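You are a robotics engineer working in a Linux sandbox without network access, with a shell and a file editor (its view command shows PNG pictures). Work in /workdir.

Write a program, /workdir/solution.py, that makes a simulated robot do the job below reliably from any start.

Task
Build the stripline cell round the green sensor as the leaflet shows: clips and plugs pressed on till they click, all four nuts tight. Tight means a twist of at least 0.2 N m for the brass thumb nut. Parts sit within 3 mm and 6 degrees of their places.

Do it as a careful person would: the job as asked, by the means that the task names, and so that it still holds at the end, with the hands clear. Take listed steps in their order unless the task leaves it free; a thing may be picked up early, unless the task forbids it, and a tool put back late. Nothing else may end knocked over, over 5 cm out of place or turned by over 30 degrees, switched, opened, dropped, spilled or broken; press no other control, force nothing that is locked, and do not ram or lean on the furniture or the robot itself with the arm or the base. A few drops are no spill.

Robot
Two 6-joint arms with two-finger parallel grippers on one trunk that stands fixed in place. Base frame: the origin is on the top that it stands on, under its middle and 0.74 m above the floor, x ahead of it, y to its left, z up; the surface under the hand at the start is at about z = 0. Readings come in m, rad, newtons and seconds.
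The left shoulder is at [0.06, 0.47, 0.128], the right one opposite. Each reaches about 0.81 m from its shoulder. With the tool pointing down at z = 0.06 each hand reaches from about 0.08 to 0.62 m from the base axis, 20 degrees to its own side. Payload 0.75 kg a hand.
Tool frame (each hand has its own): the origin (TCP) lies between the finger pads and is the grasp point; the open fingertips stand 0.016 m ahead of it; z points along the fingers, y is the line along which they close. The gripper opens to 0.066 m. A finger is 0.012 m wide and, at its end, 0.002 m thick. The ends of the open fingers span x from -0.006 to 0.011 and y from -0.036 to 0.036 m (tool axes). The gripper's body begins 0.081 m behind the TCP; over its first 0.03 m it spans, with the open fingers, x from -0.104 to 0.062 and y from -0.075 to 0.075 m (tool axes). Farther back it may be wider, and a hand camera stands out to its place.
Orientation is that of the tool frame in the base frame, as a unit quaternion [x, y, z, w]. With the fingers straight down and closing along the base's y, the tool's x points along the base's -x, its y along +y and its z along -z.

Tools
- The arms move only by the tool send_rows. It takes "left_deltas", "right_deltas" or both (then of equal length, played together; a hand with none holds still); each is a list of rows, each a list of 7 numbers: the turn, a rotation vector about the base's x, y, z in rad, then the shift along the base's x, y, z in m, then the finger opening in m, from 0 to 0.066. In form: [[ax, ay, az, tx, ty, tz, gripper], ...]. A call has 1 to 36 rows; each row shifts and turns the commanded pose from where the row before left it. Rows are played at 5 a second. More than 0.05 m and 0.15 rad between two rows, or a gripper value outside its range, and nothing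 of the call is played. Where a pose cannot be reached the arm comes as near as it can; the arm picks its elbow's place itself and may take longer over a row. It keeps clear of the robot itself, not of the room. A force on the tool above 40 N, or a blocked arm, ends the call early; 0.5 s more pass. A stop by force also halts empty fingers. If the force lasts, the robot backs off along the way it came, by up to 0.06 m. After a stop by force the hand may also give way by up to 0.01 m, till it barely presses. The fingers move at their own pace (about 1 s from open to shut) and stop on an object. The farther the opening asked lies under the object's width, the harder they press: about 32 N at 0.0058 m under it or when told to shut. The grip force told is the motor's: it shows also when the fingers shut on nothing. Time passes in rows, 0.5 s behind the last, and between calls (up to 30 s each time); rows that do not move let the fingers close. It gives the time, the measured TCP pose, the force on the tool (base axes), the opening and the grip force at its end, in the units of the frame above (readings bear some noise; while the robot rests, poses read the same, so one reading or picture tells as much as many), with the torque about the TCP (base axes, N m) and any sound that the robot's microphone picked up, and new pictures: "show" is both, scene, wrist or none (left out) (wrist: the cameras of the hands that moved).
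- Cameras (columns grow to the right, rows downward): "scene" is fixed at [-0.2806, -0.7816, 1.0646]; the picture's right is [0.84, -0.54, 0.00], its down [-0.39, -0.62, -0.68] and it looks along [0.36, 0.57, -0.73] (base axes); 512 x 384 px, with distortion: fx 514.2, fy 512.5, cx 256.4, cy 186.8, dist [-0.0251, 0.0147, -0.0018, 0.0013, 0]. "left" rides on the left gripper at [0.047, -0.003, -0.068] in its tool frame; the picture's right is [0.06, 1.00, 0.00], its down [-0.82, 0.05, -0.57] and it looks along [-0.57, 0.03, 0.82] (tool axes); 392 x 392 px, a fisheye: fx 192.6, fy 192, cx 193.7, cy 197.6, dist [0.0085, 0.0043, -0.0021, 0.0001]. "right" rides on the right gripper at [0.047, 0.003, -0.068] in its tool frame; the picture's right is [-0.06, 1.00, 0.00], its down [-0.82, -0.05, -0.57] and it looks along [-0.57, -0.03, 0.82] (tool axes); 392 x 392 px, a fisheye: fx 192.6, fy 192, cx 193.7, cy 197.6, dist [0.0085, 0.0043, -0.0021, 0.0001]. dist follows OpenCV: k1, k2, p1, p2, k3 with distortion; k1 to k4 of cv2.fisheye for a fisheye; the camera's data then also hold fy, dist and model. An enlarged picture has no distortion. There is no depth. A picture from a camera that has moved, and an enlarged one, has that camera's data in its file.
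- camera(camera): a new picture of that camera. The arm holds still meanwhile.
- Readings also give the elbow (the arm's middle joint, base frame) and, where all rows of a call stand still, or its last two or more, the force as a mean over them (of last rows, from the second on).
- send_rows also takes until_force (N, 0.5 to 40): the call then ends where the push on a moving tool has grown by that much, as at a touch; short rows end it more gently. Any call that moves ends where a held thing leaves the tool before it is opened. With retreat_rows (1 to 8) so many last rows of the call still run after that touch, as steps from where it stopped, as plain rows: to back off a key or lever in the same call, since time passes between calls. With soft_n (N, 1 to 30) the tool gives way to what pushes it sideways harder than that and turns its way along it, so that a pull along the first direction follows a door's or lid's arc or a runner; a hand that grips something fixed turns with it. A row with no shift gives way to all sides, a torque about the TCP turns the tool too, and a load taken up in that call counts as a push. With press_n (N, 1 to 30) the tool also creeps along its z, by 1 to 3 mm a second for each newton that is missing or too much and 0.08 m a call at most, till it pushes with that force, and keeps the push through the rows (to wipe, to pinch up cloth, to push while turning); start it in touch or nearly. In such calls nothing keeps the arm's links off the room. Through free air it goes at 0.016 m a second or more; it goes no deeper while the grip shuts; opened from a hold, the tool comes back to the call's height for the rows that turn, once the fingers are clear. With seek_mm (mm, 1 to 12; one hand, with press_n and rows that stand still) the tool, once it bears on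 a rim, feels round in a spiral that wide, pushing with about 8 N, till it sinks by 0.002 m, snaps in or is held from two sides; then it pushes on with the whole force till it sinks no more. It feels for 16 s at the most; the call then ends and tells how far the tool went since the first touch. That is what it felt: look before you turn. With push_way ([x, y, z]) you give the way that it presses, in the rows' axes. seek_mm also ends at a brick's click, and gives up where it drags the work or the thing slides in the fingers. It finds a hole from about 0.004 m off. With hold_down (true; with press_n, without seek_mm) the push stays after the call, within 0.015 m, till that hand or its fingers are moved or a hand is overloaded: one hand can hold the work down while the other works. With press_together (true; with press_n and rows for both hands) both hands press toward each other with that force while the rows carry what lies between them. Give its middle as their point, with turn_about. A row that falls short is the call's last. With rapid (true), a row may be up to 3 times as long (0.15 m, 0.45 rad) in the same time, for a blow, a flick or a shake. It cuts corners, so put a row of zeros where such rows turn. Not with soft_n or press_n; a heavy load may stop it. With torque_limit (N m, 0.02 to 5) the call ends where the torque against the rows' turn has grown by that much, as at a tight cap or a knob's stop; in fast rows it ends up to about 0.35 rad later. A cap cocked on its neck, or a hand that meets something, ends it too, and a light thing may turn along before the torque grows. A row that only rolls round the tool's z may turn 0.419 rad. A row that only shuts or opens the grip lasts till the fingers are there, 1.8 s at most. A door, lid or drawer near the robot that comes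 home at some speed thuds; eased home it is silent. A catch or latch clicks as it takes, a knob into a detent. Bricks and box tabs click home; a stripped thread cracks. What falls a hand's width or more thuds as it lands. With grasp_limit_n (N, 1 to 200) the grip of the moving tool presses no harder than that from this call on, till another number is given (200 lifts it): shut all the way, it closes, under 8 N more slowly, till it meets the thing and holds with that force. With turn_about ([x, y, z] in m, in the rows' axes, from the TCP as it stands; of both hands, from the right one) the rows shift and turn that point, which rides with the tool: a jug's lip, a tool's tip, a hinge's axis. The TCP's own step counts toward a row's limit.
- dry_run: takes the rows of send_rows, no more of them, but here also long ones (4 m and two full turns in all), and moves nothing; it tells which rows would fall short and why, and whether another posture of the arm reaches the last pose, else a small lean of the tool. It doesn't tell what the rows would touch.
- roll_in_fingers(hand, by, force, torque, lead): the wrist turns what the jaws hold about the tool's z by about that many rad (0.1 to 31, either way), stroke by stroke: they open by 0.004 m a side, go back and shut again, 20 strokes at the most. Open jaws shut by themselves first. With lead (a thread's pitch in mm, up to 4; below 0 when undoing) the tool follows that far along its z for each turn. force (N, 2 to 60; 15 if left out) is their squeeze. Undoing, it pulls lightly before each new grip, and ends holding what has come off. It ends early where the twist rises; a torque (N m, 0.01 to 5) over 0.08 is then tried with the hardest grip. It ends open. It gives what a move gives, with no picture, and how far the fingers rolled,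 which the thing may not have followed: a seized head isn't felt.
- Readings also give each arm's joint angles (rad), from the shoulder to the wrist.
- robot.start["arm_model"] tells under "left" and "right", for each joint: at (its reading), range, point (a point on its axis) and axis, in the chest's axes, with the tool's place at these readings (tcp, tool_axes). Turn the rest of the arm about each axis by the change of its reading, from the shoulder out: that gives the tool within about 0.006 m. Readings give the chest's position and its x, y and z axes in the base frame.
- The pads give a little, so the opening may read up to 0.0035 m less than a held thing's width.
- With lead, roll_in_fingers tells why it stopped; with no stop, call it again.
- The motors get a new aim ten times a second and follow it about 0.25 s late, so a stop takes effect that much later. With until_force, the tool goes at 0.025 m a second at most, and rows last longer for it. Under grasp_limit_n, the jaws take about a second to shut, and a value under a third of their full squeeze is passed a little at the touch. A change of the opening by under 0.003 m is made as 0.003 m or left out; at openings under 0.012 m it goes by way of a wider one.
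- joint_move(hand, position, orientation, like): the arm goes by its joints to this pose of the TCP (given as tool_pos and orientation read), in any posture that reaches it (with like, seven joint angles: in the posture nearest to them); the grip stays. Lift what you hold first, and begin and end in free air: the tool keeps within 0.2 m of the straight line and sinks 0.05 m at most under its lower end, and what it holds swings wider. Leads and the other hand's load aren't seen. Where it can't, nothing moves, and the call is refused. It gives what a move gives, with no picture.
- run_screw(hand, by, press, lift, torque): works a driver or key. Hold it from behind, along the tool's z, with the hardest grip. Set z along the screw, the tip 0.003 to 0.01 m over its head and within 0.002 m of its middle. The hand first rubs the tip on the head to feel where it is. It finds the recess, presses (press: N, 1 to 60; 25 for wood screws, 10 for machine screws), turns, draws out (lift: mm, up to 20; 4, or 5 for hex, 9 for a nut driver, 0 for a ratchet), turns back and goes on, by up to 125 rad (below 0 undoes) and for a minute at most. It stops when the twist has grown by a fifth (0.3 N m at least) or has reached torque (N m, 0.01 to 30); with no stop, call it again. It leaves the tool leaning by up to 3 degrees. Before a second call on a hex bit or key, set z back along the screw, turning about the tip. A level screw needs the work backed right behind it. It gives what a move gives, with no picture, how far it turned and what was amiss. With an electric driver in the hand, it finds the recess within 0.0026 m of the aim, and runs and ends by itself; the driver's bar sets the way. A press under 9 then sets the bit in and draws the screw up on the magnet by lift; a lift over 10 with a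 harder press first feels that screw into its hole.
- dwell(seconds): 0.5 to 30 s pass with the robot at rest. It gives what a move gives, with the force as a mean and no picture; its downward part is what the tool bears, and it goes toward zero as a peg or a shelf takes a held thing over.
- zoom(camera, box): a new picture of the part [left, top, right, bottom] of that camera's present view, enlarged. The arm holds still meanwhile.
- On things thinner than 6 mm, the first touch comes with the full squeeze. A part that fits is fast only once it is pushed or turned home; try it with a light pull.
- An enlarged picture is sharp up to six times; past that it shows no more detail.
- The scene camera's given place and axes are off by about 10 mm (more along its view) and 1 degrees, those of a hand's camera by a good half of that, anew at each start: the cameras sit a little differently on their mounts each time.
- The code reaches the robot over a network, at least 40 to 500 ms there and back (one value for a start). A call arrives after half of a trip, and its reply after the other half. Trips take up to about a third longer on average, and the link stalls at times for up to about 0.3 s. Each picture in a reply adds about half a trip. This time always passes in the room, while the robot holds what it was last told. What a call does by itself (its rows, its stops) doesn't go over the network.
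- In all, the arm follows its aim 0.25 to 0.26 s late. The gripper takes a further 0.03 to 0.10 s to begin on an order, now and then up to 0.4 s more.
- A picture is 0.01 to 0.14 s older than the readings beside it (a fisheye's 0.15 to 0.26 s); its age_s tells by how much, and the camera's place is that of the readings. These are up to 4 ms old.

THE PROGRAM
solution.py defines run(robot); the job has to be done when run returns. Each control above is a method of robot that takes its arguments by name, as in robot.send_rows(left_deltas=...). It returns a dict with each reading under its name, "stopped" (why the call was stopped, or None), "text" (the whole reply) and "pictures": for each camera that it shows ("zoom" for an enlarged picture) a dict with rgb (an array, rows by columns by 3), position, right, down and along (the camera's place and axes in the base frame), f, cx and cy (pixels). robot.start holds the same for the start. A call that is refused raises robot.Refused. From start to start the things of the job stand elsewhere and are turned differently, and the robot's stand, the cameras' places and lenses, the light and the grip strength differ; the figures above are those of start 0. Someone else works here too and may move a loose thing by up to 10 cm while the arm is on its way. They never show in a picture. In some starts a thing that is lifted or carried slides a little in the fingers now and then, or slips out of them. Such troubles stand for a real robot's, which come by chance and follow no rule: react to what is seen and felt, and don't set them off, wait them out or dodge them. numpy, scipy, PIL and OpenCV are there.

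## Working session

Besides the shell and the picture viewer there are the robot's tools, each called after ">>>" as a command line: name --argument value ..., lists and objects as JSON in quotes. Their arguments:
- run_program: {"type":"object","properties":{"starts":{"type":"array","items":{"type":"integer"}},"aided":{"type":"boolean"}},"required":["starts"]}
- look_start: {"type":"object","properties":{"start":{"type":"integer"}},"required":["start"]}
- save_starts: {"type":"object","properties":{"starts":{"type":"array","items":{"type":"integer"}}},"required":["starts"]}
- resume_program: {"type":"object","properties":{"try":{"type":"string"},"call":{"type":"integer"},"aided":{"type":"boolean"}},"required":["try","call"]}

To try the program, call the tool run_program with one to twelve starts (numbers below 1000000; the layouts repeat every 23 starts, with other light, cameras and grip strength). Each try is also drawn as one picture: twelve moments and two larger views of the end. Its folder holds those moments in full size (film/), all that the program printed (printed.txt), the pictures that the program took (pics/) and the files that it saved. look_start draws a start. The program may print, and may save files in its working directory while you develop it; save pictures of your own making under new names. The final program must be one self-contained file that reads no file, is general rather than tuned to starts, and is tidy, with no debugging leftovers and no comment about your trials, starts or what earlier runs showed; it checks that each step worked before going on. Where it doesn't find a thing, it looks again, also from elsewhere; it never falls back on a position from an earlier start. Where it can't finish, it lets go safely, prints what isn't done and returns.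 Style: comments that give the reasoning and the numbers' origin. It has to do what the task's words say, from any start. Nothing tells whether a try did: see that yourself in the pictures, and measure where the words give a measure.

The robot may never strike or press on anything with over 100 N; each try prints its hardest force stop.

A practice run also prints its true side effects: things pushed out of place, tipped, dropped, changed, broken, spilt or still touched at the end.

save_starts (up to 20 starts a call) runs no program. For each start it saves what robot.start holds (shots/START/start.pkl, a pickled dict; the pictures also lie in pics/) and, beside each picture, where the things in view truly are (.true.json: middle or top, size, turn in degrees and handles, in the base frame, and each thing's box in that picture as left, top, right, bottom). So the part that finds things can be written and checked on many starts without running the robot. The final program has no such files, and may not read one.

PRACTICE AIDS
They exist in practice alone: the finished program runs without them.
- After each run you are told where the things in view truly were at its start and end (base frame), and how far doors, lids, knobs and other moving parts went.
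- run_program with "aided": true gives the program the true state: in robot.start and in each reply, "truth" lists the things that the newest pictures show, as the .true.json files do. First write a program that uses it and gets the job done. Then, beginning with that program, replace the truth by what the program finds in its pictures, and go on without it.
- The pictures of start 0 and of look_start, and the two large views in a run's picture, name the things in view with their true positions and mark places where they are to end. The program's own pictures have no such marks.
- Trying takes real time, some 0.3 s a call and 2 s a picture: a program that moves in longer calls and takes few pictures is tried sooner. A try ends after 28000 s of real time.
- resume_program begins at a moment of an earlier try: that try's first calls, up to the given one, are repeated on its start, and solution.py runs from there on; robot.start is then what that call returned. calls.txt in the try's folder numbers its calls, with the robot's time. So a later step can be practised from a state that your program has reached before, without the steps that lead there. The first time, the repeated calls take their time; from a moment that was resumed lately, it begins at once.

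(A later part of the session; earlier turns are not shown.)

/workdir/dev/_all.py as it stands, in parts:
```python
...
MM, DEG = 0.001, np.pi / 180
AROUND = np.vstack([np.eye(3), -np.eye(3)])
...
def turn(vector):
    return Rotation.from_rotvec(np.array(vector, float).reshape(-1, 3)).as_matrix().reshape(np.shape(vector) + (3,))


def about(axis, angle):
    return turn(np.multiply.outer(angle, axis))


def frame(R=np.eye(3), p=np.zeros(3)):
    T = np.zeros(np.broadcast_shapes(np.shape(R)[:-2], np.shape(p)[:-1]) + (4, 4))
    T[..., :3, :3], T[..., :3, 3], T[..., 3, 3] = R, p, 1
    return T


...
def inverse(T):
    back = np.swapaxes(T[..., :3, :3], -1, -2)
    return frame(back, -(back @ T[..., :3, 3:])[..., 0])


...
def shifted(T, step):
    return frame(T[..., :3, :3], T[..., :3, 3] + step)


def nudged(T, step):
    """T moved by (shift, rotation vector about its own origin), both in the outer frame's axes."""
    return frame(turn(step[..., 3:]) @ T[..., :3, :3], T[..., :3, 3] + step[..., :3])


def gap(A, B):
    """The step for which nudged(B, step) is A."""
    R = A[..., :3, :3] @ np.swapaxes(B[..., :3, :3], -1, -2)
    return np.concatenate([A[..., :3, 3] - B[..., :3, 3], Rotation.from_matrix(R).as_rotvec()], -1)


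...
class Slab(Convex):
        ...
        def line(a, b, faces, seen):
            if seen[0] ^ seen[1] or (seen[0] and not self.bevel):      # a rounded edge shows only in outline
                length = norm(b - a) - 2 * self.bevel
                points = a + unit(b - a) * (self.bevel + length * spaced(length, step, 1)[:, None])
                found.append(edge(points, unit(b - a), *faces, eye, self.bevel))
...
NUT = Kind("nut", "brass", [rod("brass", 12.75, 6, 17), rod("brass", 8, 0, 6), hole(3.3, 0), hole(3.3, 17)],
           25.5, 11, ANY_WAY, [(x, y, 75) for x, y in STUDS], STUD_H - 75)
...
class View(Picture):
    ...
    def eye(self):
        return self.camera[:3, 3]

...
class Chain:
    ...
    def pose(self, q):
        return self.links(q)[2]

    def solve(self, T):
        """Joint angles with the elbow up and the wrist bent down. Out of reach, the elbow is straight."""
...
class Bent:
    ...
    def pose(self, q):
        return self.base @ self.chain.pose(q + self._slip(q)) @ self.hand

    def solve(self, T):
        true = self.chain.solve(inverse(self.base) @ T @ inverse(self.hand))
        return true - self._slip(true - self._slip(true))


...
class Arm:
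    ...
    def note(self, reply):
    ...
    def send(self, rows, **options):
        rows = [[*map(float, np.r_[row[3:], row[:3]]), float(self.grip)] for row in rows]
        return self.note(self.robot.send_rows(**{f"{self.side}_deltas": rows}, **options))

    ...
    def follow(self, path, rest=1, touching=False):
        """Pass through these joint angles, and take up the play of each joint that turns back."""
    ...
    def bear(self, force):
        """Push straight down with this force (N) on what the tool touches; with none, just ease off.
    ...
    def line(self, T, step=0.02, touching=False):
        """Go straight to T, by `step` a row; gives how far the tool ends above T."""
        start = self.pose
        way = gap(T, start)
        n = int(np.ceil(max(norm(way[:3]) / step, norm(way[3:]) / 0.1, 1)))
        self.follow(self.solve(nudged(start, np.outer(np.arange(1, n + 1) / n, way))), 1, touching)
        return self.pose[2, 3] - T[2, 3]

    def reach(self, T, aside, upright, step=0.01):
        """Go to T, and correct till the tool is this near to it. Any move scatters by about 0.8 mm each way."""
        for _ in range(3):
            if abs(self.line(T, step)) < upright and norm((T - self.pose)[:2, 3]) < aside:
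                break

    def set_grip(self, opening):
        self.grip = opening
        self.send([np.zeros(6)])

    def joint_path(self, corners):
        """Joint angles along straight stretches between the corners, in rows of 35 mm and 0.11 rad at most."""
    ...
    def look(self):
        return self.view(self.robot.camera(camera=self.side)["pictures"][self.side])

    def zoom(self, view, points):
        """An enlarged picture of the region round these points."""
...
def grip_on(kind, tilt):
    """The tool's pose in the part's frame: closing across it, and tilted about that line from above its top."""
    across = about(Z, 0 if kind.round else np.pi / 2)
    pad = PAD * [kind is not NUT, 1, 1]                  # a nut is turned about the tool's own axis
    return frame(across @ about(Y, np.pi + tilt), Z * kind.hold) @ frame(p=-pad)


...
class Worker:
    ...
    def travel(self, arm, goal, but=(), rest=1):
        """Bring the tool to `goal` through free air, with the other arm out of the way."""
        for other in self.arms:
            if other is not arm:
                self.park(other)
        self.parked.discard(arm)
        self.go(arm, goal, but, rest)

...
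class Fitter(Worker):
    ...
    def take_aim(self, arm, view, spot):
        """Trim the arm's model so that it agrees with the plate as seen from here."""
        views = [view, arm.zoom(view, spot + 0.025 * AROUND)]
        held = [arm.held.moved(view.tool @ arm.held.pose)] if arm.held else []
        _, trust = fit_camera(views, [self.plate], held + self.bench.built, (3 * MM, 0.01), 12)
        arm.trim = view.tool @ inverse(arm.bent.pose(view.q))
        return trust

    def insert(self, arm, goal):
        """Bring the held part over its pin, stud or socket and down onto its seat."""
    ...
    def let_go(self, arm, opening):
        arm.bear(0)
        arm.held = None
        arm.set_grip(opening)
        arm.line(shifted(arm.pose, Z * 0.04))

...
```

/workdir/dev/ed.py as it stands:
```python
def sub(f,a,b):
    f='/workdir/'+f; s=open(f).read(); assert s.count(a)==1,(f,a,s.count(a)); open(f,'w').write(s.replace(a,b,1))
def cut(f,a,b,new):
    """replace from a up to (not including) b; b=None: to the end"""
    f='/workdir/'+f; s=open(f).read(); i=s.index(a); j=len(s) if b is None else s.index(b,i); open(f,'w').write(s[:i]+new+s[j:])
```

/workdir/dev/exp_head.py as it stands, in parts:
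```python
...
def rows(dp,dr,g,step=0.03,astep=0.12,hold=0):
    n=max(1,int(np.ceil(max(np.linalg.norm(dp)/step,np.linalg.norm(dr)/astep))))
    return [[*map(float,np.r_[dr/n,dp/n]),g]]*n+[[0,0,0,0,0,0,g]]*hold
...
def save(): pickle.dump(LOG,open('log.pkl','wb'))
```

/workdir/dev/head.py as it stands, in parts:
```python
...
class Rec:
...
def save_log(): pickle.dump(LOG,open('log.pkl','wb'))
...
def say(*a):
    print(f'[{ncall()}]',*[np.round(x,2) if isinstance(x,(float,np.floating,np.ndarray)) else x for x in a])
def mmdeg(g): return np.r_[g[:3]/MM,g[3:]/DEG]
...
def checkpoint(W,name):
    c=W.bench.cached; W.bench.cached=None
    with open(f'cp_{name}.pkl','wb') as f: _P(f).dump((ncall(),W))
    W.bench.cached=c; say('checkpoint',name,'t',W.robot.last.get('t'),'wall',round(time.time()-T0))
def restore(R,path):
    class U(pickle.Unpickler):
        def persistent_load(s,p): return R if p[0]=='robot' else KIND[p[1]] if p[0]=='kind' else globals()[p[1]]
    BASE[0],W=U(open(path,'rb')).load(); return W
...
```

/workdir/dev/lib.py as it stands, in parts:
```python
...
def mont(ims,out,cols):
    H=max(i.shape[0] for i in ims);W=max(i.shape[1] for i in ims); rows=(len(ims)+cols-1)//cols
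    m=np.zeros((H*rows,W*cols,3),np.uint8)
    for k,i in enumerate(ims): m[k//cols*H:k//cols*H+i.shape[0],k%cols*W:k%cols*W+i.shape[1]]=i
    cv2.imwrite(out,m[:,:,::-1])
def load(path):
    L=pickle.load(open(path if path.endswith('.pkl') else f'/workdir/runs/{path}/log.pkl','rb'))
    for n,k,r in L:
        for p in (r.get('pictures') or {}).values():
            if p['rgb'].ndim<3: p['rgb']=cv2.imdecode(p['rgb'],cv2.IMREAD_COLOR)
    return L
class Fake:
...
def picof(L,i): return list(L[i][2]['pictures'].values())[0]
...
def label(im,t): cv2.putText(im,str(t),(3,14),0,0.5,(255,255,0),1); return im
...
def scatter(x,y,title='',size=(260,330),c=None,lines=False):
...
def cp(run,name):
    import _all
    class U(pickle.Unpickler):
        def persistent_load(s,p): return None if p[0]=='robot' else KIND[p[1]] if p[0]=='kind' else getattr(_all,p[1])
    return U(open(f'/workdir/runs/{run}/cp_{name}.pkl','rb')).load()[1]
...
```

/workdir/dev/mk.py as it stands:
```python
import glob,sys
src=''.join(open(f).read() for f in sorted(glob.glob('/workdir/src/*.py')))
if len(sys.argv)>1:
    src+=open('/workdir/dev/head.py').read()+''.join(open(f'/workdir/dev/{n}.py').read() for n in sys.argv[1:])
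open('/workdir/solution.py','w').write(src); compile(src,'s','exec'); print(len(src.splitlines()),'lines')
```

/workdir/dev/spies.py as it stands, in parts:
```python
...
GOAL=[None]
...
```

>>> resume_program --try "026_start1" --call 346

```text
start 1: the program ran to its end; ended at 728 s after 38 calls; force stops 0; side effects: cell roof is still touched; picture: runs/029_start1/film.png
truly, at the start (base frame, m): pillar middle [0.386, 0.239, 0.044], turned 175.0 degrees; pillar middle [0.382, 0.187, 0.044], turned 175.0 degrees; pillar middle [0.334, 0.243, 0.044], turned 175.0 degrees; pillar middle [0.33, 0.191, 0.044], turned 175.0 degrees; white insulator middle [0.521, 0.109, 0.017], turned 115.0 degrees; white insulator middle [0.342, 0.344, 0.017], turned 37.0 degrees; green sensor middle [0.067, -0.294, 0.009], turned -16.0 degrees; copper strip middle [0.457, 0.115, 0.013], turned -90.0 degrees; cell roof middle [0.469, -0.118, 0.026], turned -87.0 degrees; brass thumb nut middle [0.412, -0.262, 0.009], turned -84.0 degrees; brass thumb nut middle [0.347, -0.357, 0.009], turned -26.0 degrees; brass thumb nut middle [0.227, -0.226, 0.017], turned 180.0 degrees; brass thumb nut middle [0.479, -0.298, 0.009], turned -114.0 degrees; contact clip middle [0.255, 0.304, 0.008], turned 100.0 degrees; contact clip middle [0.167, 0.324, 0.008], turned 15.0 degrees; blue attenuator middle [0.252, -0.276, 0.033], turned 53.0 degrees
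truly, at the end (base frame, m): pillar middle [0.229, 0.031, 0.048], turned 179.0 degrees; pillar middle [0.341, 0.031, 0.048], turned -174.0 degrees; white insulator middle [0.286, 0.069, 0.029], turned 23.0 degrees; copper strip middle [0.285, -0.021, 0.047], turned -90.0 degrees; cell roof middle [0.286, -0.021, 0.098], turned -90.0 degrees; brass thumb nut middle [0.412, -0.262, 0.009], turned -84.0 degrees; brass thumb nut middle [0.347, -0.357, 0.009], turned -26.0 degrees; brass thumb nut middle [0.227, -0.226, 0.017], turned 180.0 degrees; brass thumb nut middle [0.341, -0.073, 0.101], turned -19.0 degrees; contact clip middle [0.285, 0.069, 0.056], turned 55.0 degrees; blue attenuator middle [0.252, -0.276, 0.033], turned 53.0 degrees; red load middle [0.186, -0.344, 0.009], turned -143.0 degrees; cell base middle [0.285, -0.021, 0.05], turned -90.0 degrees; roof rest middle [0.469, -0.118, 0.006], turned -87.0 degrees; brass nut board middle [0.253, -0.252, 0.004], turned -90.0 degrees; coaxial plug holder middle [0.35, -0.27, 0.007], turned -90.0 degrees
[349]   seen nut r [-0.51  0.21  0.78] 0.62 U 2.29
[349] nut right 0.07 0.0 0.0 [ 0.34 -0.07  0.09]
[357]   held [-0.   0.1  0.1  0.   0.2  0. ] [0.55, 0.55] [-0.   0.1  0.2] w 24.8
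[358]   trim [ 1.1  0.1 -0.8 -0.1  0.2 -0.1] 0.69
[358] checkpoint nut t 499.8 wall 16
[362]     at [-0.1 -0.6  8.2  0.1 -0.1  0.3] [2.3 1.6 2.4]
[363]     bear 7 [ 0.7 -0.5 -1.8] [4.4 5.8 9.4]
[363] [ 0.71 -1.12  6.46  0.05 -0.25  0.33]
[370] fingers rolled: 4.154 | strokes: 5 600.2 [  7.54  -1.92  -4.91   0.58  -1.38 147.16] 65.8
[373] fingers rolled: 0.052 | strokes: 3 | stopped: the arm has no room for the strokes 662.6 [  5.04   5.88  -4.69   0.85  -0.25 148.38] 21.3
[376] fingers rolled: 0.0 | strokes: 0 | stopped: the grip shut on nothing 709.5 [   1.69    8.38   -4.92   -1.98   -0.55 -172.86] 26.6
[379] fingers rolled: 0.0 | strokes: 0 | stopped: the jaws are shut, and hold nothing 711.9 [   1.75    8.29   -4.93   -1.84   -0.45 -173.49] 26.2
[382] fingers rolled: 0.0 | strokes: 0 | stopped: the grip shut on nothing 727.7 [ -13.46   16.37   -4.59   -2.24    0.8  -141.15] 0.0
```

```bash
cd /workdir/dev
python - <<'E'
from lib import *
L=load('029_start1'); ims=[]
for i,(n,k,r) in enumerate(L):
    if n=='zoom' and i>10: ims.append(label(cv2.resize(picof(L,i)['rgb'],(300,300)),346+i))
    if n=='roll_in_fingers' and i<26: print(r['text'][-700:])
mont(ims[:4],'../tmp/a.png',4)
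print(L[0][2].keys()); W=cp('029_start1','nut'); print(W.arms[1].chain.limits)
E
cat > m2.py <<'E'
def run(robot):
    R=Rec(robot)
    try:
        W=restore(R,'/workdir/runs/029_start1/cp_nut.pkl'); a=W.arms[1]; goal=W.goal; GOAL[0]=goal
        above=lambda h:shifted(goal,Z*h)@inverse(a.held.pose)
        a.reach(above(0.018),1.5*MM,3.5*MM)
        a.line(above(0.007),4*MM,True); a.bear(7); say(mmdeg(gap(a.pose@a.held.pose,goal)))
        W.let_go(a,0.036); GOAL[0]=None
        T=shifted(goal,Z*3*MM)@grip_on(NUT,0)
        q=a.solve(T); T=T@frame(about(Z,(a.chain.limits[5][0 if a.chain.senses[5]>0 else 1]*0.93-q[5])*a.chain.senses[5]))
        say(a.solve(T))
        tr=a.trim; W.travel(a,shifted(T,Z*0.04)); W.take_aim(a,a.look(),goal[:3,3]); a.reach(T,1*MM,1.5*MM)
        checkpoint(W,'on')
        def rep(w,r): say(w,r['t'],mmdeg(gap(a.pose,T)).round(1)[:5],a.q[5],a.width/MM,a.force,np.array(r[a.side+'_wrist_torque']),r['stopped'])
        for i in range(10):
            axis=a.chain.pose(a.q+a.lag)[:3,2]; q0=a.q[5]
            a.grip=0; rep('shut',a.send([np.zeros(6)]))
            r=a.send([np.r_[0,0,0,axis*0.39]]*14,torque_limit=0.25); rep('turn',r)
            if r['stopped'] or i==9:
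                for j in range(4):
                    rep('more',a.send([np.r_[0,0,0,axis*0.015]]*3+[np.zeros(6)]*2))
                a.set_grip(0.034); break
            a.set_grip(0.034)
            if i in(0,3): v=a.look(); a.zoom(v,goal[:3,3]+Z*0.02+0.02*AROUND)
            rep('back',a.send([np.r_[0,0,0,-axis*0.39]]*14))
        a.lag*=0; a.line(shifted(a.pose,Z*0.04)); v=a.look(); a.zoom(v,goal[:3,3]+Z*0.02+0.02*AROUND)
    finally: save_log()
E
python mk.py spies m2
```

```text
, -0.14, 0.12]
left_wrist_torque: [0.0, 0.01, 0.0]
left_gripper_width: 0.0283
left_grip_force: 0.1
left_joint angles: [0.133, -0.103, 0.0, 1.606, -0.091, 1.641, 0.099]
left_elbow: [0.088, 0.466, 0.433]
right_tool_pos: [0.3452, -0.0761, 0.1079]
right_orientation: [0.883, 0.466, -0.007, -0.045]
right_wrist_force: [3.8, 3.1, 6.1]
right_mean force: [2.74, 2.01, 4.33]
right_wrist_torque: [-0.06, 0.08, 0.03]
right_gripper_width: 0.0658
right_grip_force: 0.1
right_joint angles: [0.909, 0.464, 0.0, 1.316, 0.089, 1.337, 3.06]
right_elbow: [0.1749, -0.3219, 0.3701]
chest position: [-0.0001, -0.0002, 0.128]
chest axes: [[1.0, 0.0, 0.0], [0.0, 1.0, 0.0], [0.0, 0.0, 1.0]]
fingers rolled: 4.154
strokes: 5
dict_keys(['stopped', 'text', 't', 'left_tool_pos', 'left_orientation', 'left_wrist_force', 'left_wrist_torque', 'left_gripper_width', 'left_grip_force', 'left_joint angles', 'left_elbow', 'right_tool_pos', 'right_orientation', 'right_wrist_force', 'right_wrist_torque', 'right_gripper_width', 'right_grip_force', 'right_joint angles', 'right_elbow', 'chest position', 'chest axes', '3.28 times; it has an f, cx and cy of its own', 'pictures', 'arm_model'])
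[[-3.0543  3.0543]
 [-1.8151  1.2217]
 [ 0.0349  3.1067]
 [-3.0543  3.0543]
 [-1.8326  2.1991]
 [-3.0543  3.0543]]
1929 lines
```

View /workdir/tmp/a.png

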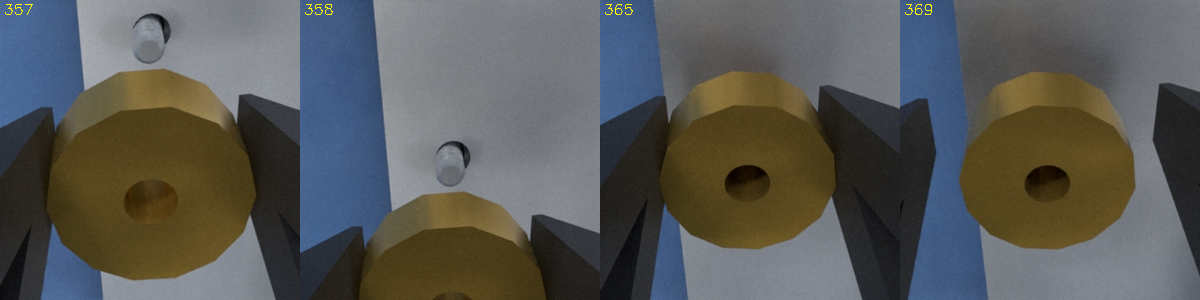

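>>> resume_program --try "029_start1" --call 358

```text
start 1: the program ran to its end; ended at 541 s after 30 calls; force stops 0; side effects: none; picture: runs/030_start1/film.png
truly, at the start (base frame, m): pillar middle [0.386, 0.239, 0.044], turned 175.0 degrees; pillar middle [0.382, 0.187, 0.044], turned 175.0 degrees; pillar middle [0.334, 0.243, 0.044], turned 175.0 degrees; pillar middle [0.33, 0.191, 0.044], turned 175.0 degrees; white insulator middle [0.521, 0.109, 0.017], turned 115.0 degrees; white insulator middle [0.342, 0.344, 0.017], turned 37.0 degrees; green sensor middle [0.067, -0.294, 0.009], turned -16.0 degrees; copper strip middle [0.457, 0.115, 0.013], turned -90.0 degrees; cell roof middle [0.469, -0.118, 0.026], turned -87.0 degrees; brass thumb nut middle [0.412, -0.262, 0.009], turned -84.0 degrees; brass thumb nut middle [0.347, -0.357, 0.009], turned -26.0 degrees; brass thumb nut middle [0.227, -0.226, 0.017], turned 180.0 degrees; brass thumb nut middle [0.479, -0.298, 0.009], turned -114.0 degrees; contact clip middle [0.255, 0.304, 0.008], turned 100.0 degrees; contact clip middle [0.167, 0.324, 0.008], turned 15.0 degrees; blue attenuator middle [0.252, -0.276, 0.033], turned 53.0 degrees
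truly, at the end (base frame, m): pillar middle [0.229, 0.032, 0.048], turned 179.0 degrees; pillar middle [0.341, 0.032, 0.048], turned -174.0 degrees; pillar middle [0.341, -0.072, 0.048], turned 179.0 degrees; white insulator middle [0.285, 0.07, 0.029], turned 23.0 degrees; copper strip middle [0.284, -0.02, 0.047], turned -90.0 degrees; cell roof middle [0.284, -0.02, 0.099], turned -90.0 degrees; brass thumb nut middle [0.412, -0.262, 0.009], turned -84.0 degrees; brass thumb nut middle [0.347, -0.357, 0.009], turned -26.0 degrees; brass thumb nut middle [0.227, -0.226, 0.017], turned 180.0 degrees; brass thumb nut middle [0.339, -0.029, 0.097], turned 75.0 degrees; contact clip middle [0.285, 0.07, 0.056], turned 55.0 degrees; blue attenuator middle [0.252, -0.276, 0.033], turned 53.0 degrees; red load middle [0.186, -0.344, 0.009], turned -143.0 degrees; cell base middle [0.285, -0.02, 0.05], turned -90.0 degrees; roof rest middle [0.469, -0.118, 0.006], turned -87.0 degrees; coaxial plug holder middle [0.35, -0.27, 0.007], turned -90.0 degrees
[362]     at [-0.1 -0.6  8.7  0.3 -0.2  0.3] [1.  1.1 3.7]
[363]     bear 7 [ 0.7 -0.6 -2.2] [4.3 4.3 9.6]
[363] [ 0.64 -1.23  6.52  0.28 -0.4   0.33]
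[366] [ 0.93  0.46  1.3   0.07  1.38 -2.84]
[369]   trim [ 0.3  0.4 -0.6 -0.   0.2 -0.1] 0.6
[372] checkpoint on t 519.5 wall 43
[373] shut 520.5 [-0.6 -0.  -0.2 -0.1 -0.4] -2.83 24.9 [ 0.7 -0.5  0.4] [ 0.06 -0.03  0.06] None
[374] turn 524.0 [-1.6  5.6  5.9  1.2  0. ] 2.61 24.9 [5.8 8.1 1.3] [-0.01  0.03  0.07] None
[378] back 528.6 [-3.2  5.4  1.7  0.4 -0.4] -2.82 33.9 [ 7.2  9.5 -0.6] [-0.13 -0.01 -0.04] None
[379] shut 529.8 [ 1.   0.5  1.7  0.3 -0.7] -2.83 5.1 [2.4 1.5 0.5] [-0.02  0.   -0.03] None
[380]     stopped in row 5 (right hand): the held thing left the tool; the commanded pose is now the measured one
[380] turn 531.8 [-1.4  1.5 10.5  0.4 -1.5] -1.07 0.0 [ 0.2  0.3 -0.8] [ 0.07 -0.02 -0.02] stopped in row 5 (right hand): the held thing left the tool; the commanded pose is now the measured one
[381] more 533.4 [-1.6  1.  10.6  0.3 -1.6] -1.04 0.0 [-0.8 -2.5 -1.4] [-0.02  0.06  0.07] None
[382] more 535.0 [-1.9  1.6 10.5  0.3 -1.4] -0.99 0.0 [1.2 0.5 0. ] [-0.06  0.08  0.06] None
[383] more 536.6 [-2.1  0.6 10.6  0.2 -1.7] -0.95 0.0 [-2.7 -3.4 -1.6] [ 0.02 -0.09  0.06] None
[384] more 538.2 [-2.6  1.4 10.7  0.2 -1.4] -0.91 0.0 [-2.5 -2.3 -0.7] [-0.03 -0.09  0.08] None
```

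```bash
cd /workdir/dev && python - <<'E'
from lib import *
L=load('030_start1'); W=cp('030_start1','on'); a=W.arms[1]; q0=a.q.copy(); print('lag',a.lag*1e3)
cmd=a.chain.pose(a.q+a.lag)
for i,(n,k,r) in enumerate(L):
    if 'right_tool_pos' in r and 10<i<25:
        a.note(r); rows=np.array(k.get('right_deltas',[[0]*7]))
        print(358+i,n,len(rows),rows.sum(0)[:6].round(4),((a.q-q0)*1e3).round(1),r['right_tool_pos'])
ims=[label(cv2.resize(picof(L,i)['rgb'],(300,300)),358+i) for i,(n,k,r) in enumerate(L) if n in('zoom','camera')]
mont(ims,'../tmp/a.png',6)
E
```

```text
lag [ -0.1216 -10.2268  -7.       0.5743   1.5     -1.0909]
370 send_rows 6 [ 0.0213 -0.0574 -0.0156  0.0012 -0.0014 -0.0412] [-10.3  20.2 -19.4   2.3  12.7 -18.2] [0.3423, -0.0742, 0.1114]
371 send_rows 2 [ 0.0074 -0.0051 -0.0074 -0.0038 -0.0001  0.0046] [-9.2  6.3 -0.2  4.7  4.1 -7.2] [0.3398, -0.0759, 0.1125]
372 send_rows 2 [ 0.0112 -0.0108  0.0036  0.0001  0.0035  0.0064] [0. 0. 0. 0. 0. 0.] [0.3374, -0.0732, 0.1154]
373 send_rows 1 [0. 0. 0. 0. 0. 0.] [-0.4 -0.7 -0.2 -4.4  2.6  3. ] [0.338, -0.0742, 0.1158]
374 send_rows 14 [-0.2087  0.3558 -5.4444  0.      0.      0.    ] [  -3.2    1.6  -24.5   24.    14.6 5446.9] [0.3368, -0.0687, 0.1223]
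375 send_rows 1 [0. 0. 0. 0. 0. 0.] [  -3.4    1.3  -15.8   21.1   12.6 5450.2] [0.3363, -0.0705, 0.1198]
378 send_rows 14 [ 0.2087 -0.3558  5.4444  0.      0.      0.    ] [  8.1   3.1 -13.3   1.5   4.1  10.2] [0.3354, -0.0688, 0.1179]
379 send_rows 1 [0. 0. 0. 0. 0. 0.] [-2.3 -4.2 -0.8 -4.6 -3.1  5. ] [0.3396, -0.0737, 0.1177]
380 send_rows 14 [-0.2143  0.3856 -5.4421  0.      0.      0.    ] [   8.1    1.2  -39.6  -21.1   48.8 1760.8] [0.3375, -0.0733, 0.1263]
381 send_rows 5 [-0.0018  0.0032 -0.0449  0.      0.      0.    ] [   8.1    0.9  -39.3  -21.4   51.3 1797.6] [0.3372, -0.0738, 0.1264]
382 send_rows 5 [-0.0018  0.0032 -0.0449  0.      0.      0.    ] [   8.1    1.3  -39.7  -18.2   50.3 1841.3] [0.3369, -0.0732, 0.1263]
```

View /workdir/tmp/a.png

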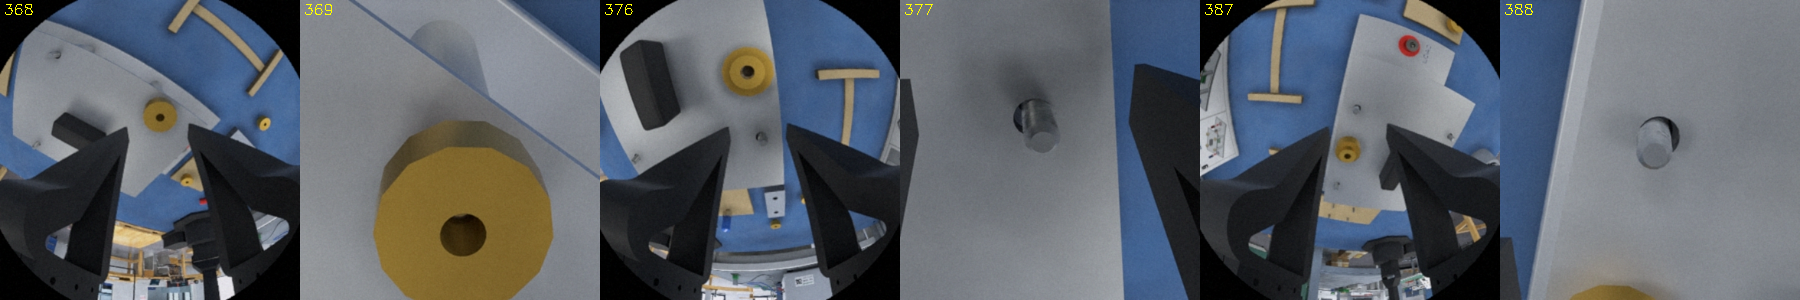

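```bash
cd /workdir/dev && cat > m3.py <<'E'
def run(robot):
    R=Rec(robot); a=Arm(R,'right'); O=np.zeros(6)
    q=np.array([0.93,0.40,1.3,0.07,1.42,-2.8]); a.grip=0.03
    a.follow(a.joint_path([a.q,q])); a.send([O]*3)
    def rep(w): print(w,((a.q-q0)*1e3).round(0),((a.chain.pose(a.q)-T0)[:3,3]*1e3).round(1))
    for name,n,step,calls in (('fast',14,0.39,1),('fast parts',2,0.39,7),('slow',36,0.15,1),('slow parts',9,0.149,4)):
        q0=a.q.copy(); T0=a.chain.pose(q0); axis=T0[:3,2]; step=min(step,0.149) if step<0.2 else step
        for s in(1,-1):
            for c in range(calls):
                a.send([np.r_[0,0,0,axis*step*s]]*n); rep(name)
            a.send([O]*3); rep('  rest')
    T=a.chain.pose(a.q)
    for i in range(5):
        P=T@frame(about(Z,[0,2.7,5.4,0,5.4][i])); qq=a.chain.solve(P)
        t=R.last['t']; a.note(R.joint_move(hand='right',position=P[:3,3].tolist(),orientation=Rotation.from_matrix(P[:3,:3]).as_quat().tolist(),like=np.insert(qq,2,0).tolist())); rep(f'jm {R.last["t"]-t:.1f}')
    save_log()
E
python mk.py m3
```

```text
1898 lines
```

>>> resume_program --try "028_start1" --call 1

```text
start 1: the program crashed; ended at 1 s after 0 calls; force stops 0; side effects: none; picture: runs/031_start1/film.png
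truly, at the start (base frame, m): pillar middle [0.386, 0.239, 0.044], turned 175.0 degrees; pillar middle [0.382, 0.187, 0.044], turned 175.0 degrees; pillar middle [0.334, 0.243, 0.044], turned 175.0 degrees; pillar middle [0.33, 0.191, 0.044], turned 175.0 degrees; white insulator middle [0.521, 0.109, 0.017], turned 115.0 degrees; white insulator middle [0.342, 0.344, 0.017], turned 37.0 degrees; green sensor middle [0.067, -0.294, 0.009], turned -16.0 degrees; copper strip middle [0.457, 0.115, 0.013], turned -90.0 degrees; cell roof middle [0.469, -0.118, 0.026], turned -87.0 degrees; brass thumb nut middle [0.412, -0.262, 0.009], turned -84.0 degrees; brass thumb nut middle [0.347, -0.357, 0.009], turned -26.0 degrees; brass thumb nut middle [0.227, -0.226, 0.017], turned 180.0 degrees; brass thumb nut middle [0.479, -0.298, 0.009], turned -114.0 degrees; contact clip middle [0.255, 0.304, 0.008], turned 100.0 degrees; contact clip middle [0.167, 0.324, 0.008], turned 15.0 degrees; blue attenuator middle [0.252, -0.276, 0.033], turned 53.0 degrees
truly, at the end (base frame, m): pillar middle [0.386, 0.239, 0.044], turned 175.0 degrees; pillar middle [0.382, 0.187, 0.044], turned 175.0 degrees; pillar middle [0.334, 0.243, 0.044], turned 175.0 degrees; pillar middle [0.33, 0.191, 0.044], turned 175.0 degrees; white insulator middle [0.521, 0.109, 0.017], turned 115.0 degrees; white insulator middle [0.342, 0.344, 0.017], turned 37.0 degrees; green sensor middle [0.067, -0.294, 0.009], turned -16.0 degrees; copper strip middle [0.457, 0.115, 0.013], turned -90.0 degrees; cell roof middle [0.469, -0.118, 0.026], turned -87.0 degrees; brass thumb nut middle [0.412, -0.262, 0.009], turned -84.0 degrees; brass thumb nut middle [0.347, -0.357, 0.009], turned -26.0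 degrees; brass thumb nut middle [0.227, -0.226, 0.017], turned 180.0 degrees; brass thumb nut middle [0.479, -0.298, 0.009], turned -114.0 degrees; contact clip middle [0.255, 0.304, 0.008], turned 100.0 degrees; contact clip middle [0.167, 0.324, 0.008], turned 15.0 degrees; blue attenuator middle [0.252, -0.276, 0.033], turned 53.0 degrees
Traceback (most recent call last):
  File "solution.py", line 1884, in run
    R=Rec(robot); a=Arm(R,'right'); O=np.zeros(6)
                    ~~~^^^^^^^^^^^
  File "solution.py", line 846, in __init__
    first = Picture(robot.start["pictures"][side])
                    ~~~~~~~~~~~~~~~~~~~~~~~^^^^^^
KeyError: 'right'
```

```bash
cd /workdir/dev && python - <<'E'
from ed import *
sub('dev/m3.py',"a=Arm(R,'right'); O=np.zeros(6)","W=restore(R,'/workdir/runs/029_start1/cp_nut.pkl'); a=W.arms[1]; O=np.zeros(6)")
sub('dev/m3.py',"q=np.array([0.93,0.40,1.3,0.07,1.42,-2.8]); a.grip=0.03","q=a.q.copy(); q[5]=-2.8")
E
python mk.py m3
```

```text
1898 lines
```

>>> resume_program --try "029_start1" --call 358

```text
start 1: the program ran to its end; ended at 587 s after 41 calls; force stops 0; side effects: cell nut is still touched; picture: runs/032_start1/film.png
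truly, at the start (base frame, m): pillar middle [0.386, 0.239, 0.044], turned 175.0 degrees; pillar middle [0.382, 0.187, 0.044], turned 175.0 degrees; pillar middle [0.334, 0.243, 0.044], turned 175.0 degrees; pillar middle [0.33, 0.191, 0.044], turned 175.0 degrees; white insulator middle [0.521, 0.109, 0.017], turned 115.0 degrees; white insulator middle [0.342, 0.344, 0.017], turned 37.0 degrees; green sensor middle [0.067, -0.294, 0.009], turned -16.0 degrees; copper strip middle [0.457, 0.115, 0.013], turned -90.0 degrees; cell roof middle [0.469, -0.118, 0.026], turned -87.0 degrees; brass thumb nut middle [0.412, -0.262, 0.009], turned -84.0 degrees; brass thumb nut middle [0.347, -0.357, 0.009], turned -26.0 degrees; brass thumb nut middle [0.227, -0.226, 0.017], turned 180.0 degrees; brass thumb nut middle [0.479, -0.298, 0.009], turned -114.0 degrees; contact clip middle [0.255, 0.304, 0.008], turned 100.0 degrees; contact clip middle [0.167, 0.324, 0.008], turned 15.0 degrees; blue attenuator middle [0.252, -0.276, 0.033], turned 53.0 degrees
truly, at the end (base frame, m): pillar middle [0.229, 0.032, 0.048], turned 179.0 degrees; pillar middle [0.341, 0.032, 0.048], turned -174.0 degrees; pillar middle [0.341, -0.072, 0.048], turned 179.0 degrees; white insulator middle [0.285, 0.07, 0.029], turned 23.0 degrees; copper strip middle [0.284, -0.02, 0.047], turned -90.0 degrees; cell roof middle [0.284, -0.02, 0.099], turned -90.0 degrees; brass thumb nut middle [0.412, -0.262, 0.009], turned -84.0 degrees; brass thumb nut middle [0.347, -0.357, 0.009], turned -26.0 degrees; brass thumb nut middle [0.227, -0.226, 0.017], turned 180.0 degrees; brass thumb nut middle [0.341, -0.067, 0.11], turned 60.0 degrees; contact clip middle [0.285, 0.07, 0.056], turned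 55.0 degrees; blue attenuator middle [0.252, -0.276, 0.033], turned 53.0 degrees; red load middle [0.186, -0.344, 0.009], turned -143.0 degrees; cell base middle [0.285, -0.02, 0.05], turned -90.0 degrees; roof rest middle [0.469, -0.118, 0.006], turned -87.0 degrees; coaxial plug holder middle [0.35, -0.27, 0.007], turned -90.0 degrees
fast [  -7.   33.  -21.   15.   12. 5439.] [  2.1   1.9 -10. ]
  rest [  -7.   33.  -20.   15.   14. 5444.] [ 1.9  1.5 -9.8]
fast [  2.  27. -12.  -4.   6.   7.] [ 1.2  1.7 -9.4]
  rest [  2.  26. -12.  -4.   7.   2.] [ 1.   1.4 -9.1]
fast parts [  3.  -0.  -3. -24.  10. 769.] [ 1.6 -3.1  0.7]
fast parts [   9.    5.  -40.  -41.   52. 1557.] [ 1.6 -4.   8.9]
fast parts [  10.   36.  -90.  -33.  104. 2332.] [ 0.3 -2.7  9.1]
fast parts [   4.   49. -110.   -8.  125. 3106.] [-1.  -1.4  8.9]
fast parts [  -7.   53. -108.   21.  111. 3884.] [0.1 1.  6.7]
fast parts [ -14.   45.  -68.   39.   72. 4651.] [-0.3  1.1 -1. ]
fast parts [ -14.   16.  -24.   32.   24. 5431.] [ 1.   0.4 -0.2]
  rest [ -14.   16.  -24.   30.   23. 5438.] [ 1.3  0.3 -0.1]
fast parts [ -14.   16.  -46.   41.   61. 4675.] [-2.3 -0.7  7.1]
fast parts [ -14.   40.  -92.   22.  111. 3904.] [ 0.6 -3.4  8.8]
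fast parts [  -5.   49. -106.   -0.  125. 3122.] [ 0.8 -3.4  8.3]
fast parts [   5.   49. -101.  -29.  107. 2357.] [ 2.8 -2.   6.1]
fast parts [   9.   35.  -57.  -42.   57. 1579.] [ 3.6 -1.5 -0.7]
fast parts [  9.  12. -17. -31.  12. 798.] [ 2.  -0.1 -1.3]
fast parts [ 1. -1.  2.  2. -6.  3.] [-0.2  0.9 -0.2]
  rest [-0. -1.  2.  5. -5. -2.] [-0.2  1.  -0. ]
slow [ -16.   13.  -17.   32.   23. 5339.] [ 0.8 -1.2 -0.6]
  rest [ -16.   13.  -17.   32.   23. 5341.] [ 0.9 -1.4 -0.4]
slow [ 1. -3.  5. -4. -5.  2.] [ 0.2 -0.4 -0.2]
  rest [ 1. -4.  6. -3. -5. -1.] [ 0.1 -0.4 -0. ]
slow parts [   6.   -0.  -32.  -35.   46. 1344.] [ 1.7 -4.7  9.5]
slow parts [   8.   37.  -90.  -21.  107. 2685.] [-1.2 -1.9  8.9]
slow parts [  -7.   45.  -91.   24.   98. 4007.] [-0.8  0.9  5.8]
slow parts [ -12.   23.  -33.   26.   37. 5347.] [ 0.9 -0.2 -0.5]
  rest [ -12.   18.  -28.   26.   31. 5349.] [ 0.9 -0.3 -0. ]
slow parts [ -12.   30.  -76.   25.   93. 4024.] [-0.4 -2.4  8.9]
slow parts [  -1.   49. -101.  -17.  106. 2697.] [ 3.3 -1.9  6.1]
slow parts [   5.   25.  -41.  -35.   44. 1356.] [ 3.7 -2.7 -0.5]
slow parts [ 0.  2. -0.  1. -0.  1.] [-0.2  0.3 -0.7]
  rest [ 0.  1.  0.  1.  4. -1.] [-0.8 -0.3 -0.4]
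jm 0.8 [ 1. 10.  3.  0.  3.  0.] [-1.1 -0.6 -5.6]
jm 2.8 [   5.   13.   11.   -2.    3. 2689.] [-3.1 -1.1 -9.5]
jm 2.7 [   5.   15.   11.   -2.    6. 5389.] [ -3.7  -1.5 -10.1]
jm 4.7 [-1. 10. 17.  4.  2.  5.] [-2.7 -2.8 -9.7]
jm 4.8 [   5.   38.    1.   -0.    7. 5396.] [ -2.6   0.4 -18.9]
```

```bash
cd /workdir/dev && cat > t32.py <<'E'
from lib import *
run=sys.argv[1]; L=load(run); F=Fake(L[0][2]); ims=[]
for side in('left','right'):
    a=Arm(F,side); C=a.chain.pose(a.q); rows=[]; last=np.zeros(6); qc0=a.q.copy()
    for i,(n,k,r) in enumerate(L):
        if n=='send_rows' and side+'_deltas' in k:
            for row in k[side+'_deltas']:
                C=nudged(C,np.r_[row[3:6],row[:3]]); qc=a.chain.solve(C); last=np.where(np.abs(qc-qc0)>0.002,np.sign(qc-qc0),last); qc0=np.where(np.abs(qc-qc0)>0.002,qc,qc0)
            a.note(r)
            if r['stopped'] or 'out of reach' in r['text']: print('stop',i); break
            q=a.q; p=np.array([q[1]+a.chain.bend,q[1]+q[2],q[1]+q[2]+q[4]]); lev=np.sin(p)*a.chain.lengths
            rows.append(np.r_[i,(qc-q)*1e3,last,lev,q,a.width])
    r=np.array(rows); np.save(f'../tmp/sag_{side}.npy',r)
    ims+=[scatter(r[:,0],r[:,1+j],f'{side} {j}',(210,250),r[:,7+j]) for j in range(6)]
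mont(ims,'../tmp/a.png',6)
E
python t32.py 026_start1
```

```text
stop 350
```

View /workdir/tmp/a.png

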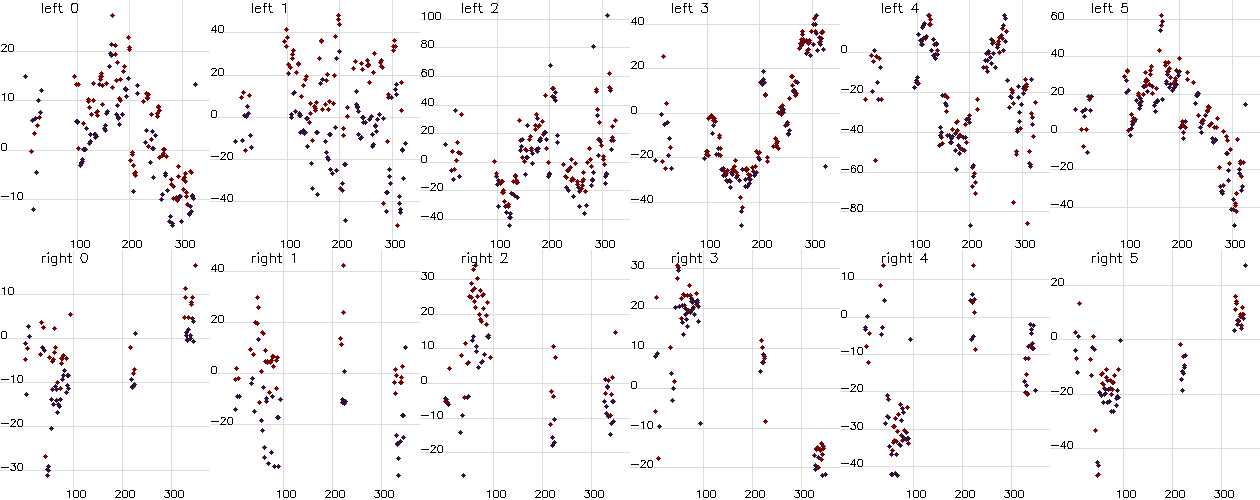

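```bash
cd /workdir/dev && cat > t32.py <<'E'
from lib import *
from scipy.optimize import least_squares
run=sys.argv[1]; L=load(run); F=Fake(L[0][2]); ims=[]
for side in('left','right'):
    a=Arm(F,side); C0=a.chain.pose(a.q); D=np.eye(3); d=np.zeros(3); rows=[]; last=np.zeros(6); qc0=a.q.copy()
    for i,(n,k,r) in enumerate(L):
        if n=='send_rows' and side+'_deltas' in k:
            for row in k[side+'_deltas']:
                D=turn(row[:3])@D; d=d+row[3:6]
            q0=a.q; a.note(r); last=np.where(np.abs(a.q-q0)>0.003,np.sign(a.q-q0),last)
            if r['stopped'] or 'out of reach' in r['text']: print('stop',i); break
            q=a.q; p=np.array([q[1]+a.chain.bend,q[1]+q[2],q[1]+q[2]+q[4]]); lev=np.sin(p)*a.chain.lengths
            rows.append((i,D,d,q,last,lev))
    I,D,d,Q,S,Lv=map(np.array,zip(*rows)); lev=np.cumsum(Lv[:,::-1],1)[:,::-1]
    def res(x,play=1):
        C=nudged(C0,x[:6]); qc=a.chain.solve(frame(D@C[:3,:3],C[:3,3]+d))
        e=qc-Q-play*S*a.PLAY; e[:,[1,2,4]]+=x[6:9]*lev
        return e*1e3
    f=least_squares(lambda x:(res(x)/[1,3,2,1,1,1]).ravel(),np.zeros(9),loss='soft_l1',f_scale=2,x_scale=1e-3)
    print(side,f.x*1e3,np.median(np.abs(res(f.x)),0)*1.48, L[0][2][side+'_tool_pos'],L[0][2][side+'_orientation'])
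    e=res(f.x,0)
    ims+=[scatter(I,e[:,j].clip(-40,40),f'{side} {j}',(210,250),S[:,j]) for j in range(6)]
mont(ims,'../tmp/a.png',6)
E
python t32.py 026_start1
```

```text
left [ -0.373    1.197   11.521  -23.5261  -9.7799  -2.5383  40.0084  27.5346  14.6523] [4.3737 5.4183 4.6369 3.1729 3.7678 4.521 ] [0.2872, -0.0006, 0.2093] [0.004, 1.0, 0.011, -0.005]
stop 350
right [ -0.4654   0.4214   6.3915  10.6746 -16.2793   0.1912  37.6451  32.9848  45.668 ] [4.1582 9.2127 6.7733 2.6173 4.5238 4.5298] [0.3194, -0.2698, 0.2913] [-0.001, 1.0, -0.005, -0.008]
```

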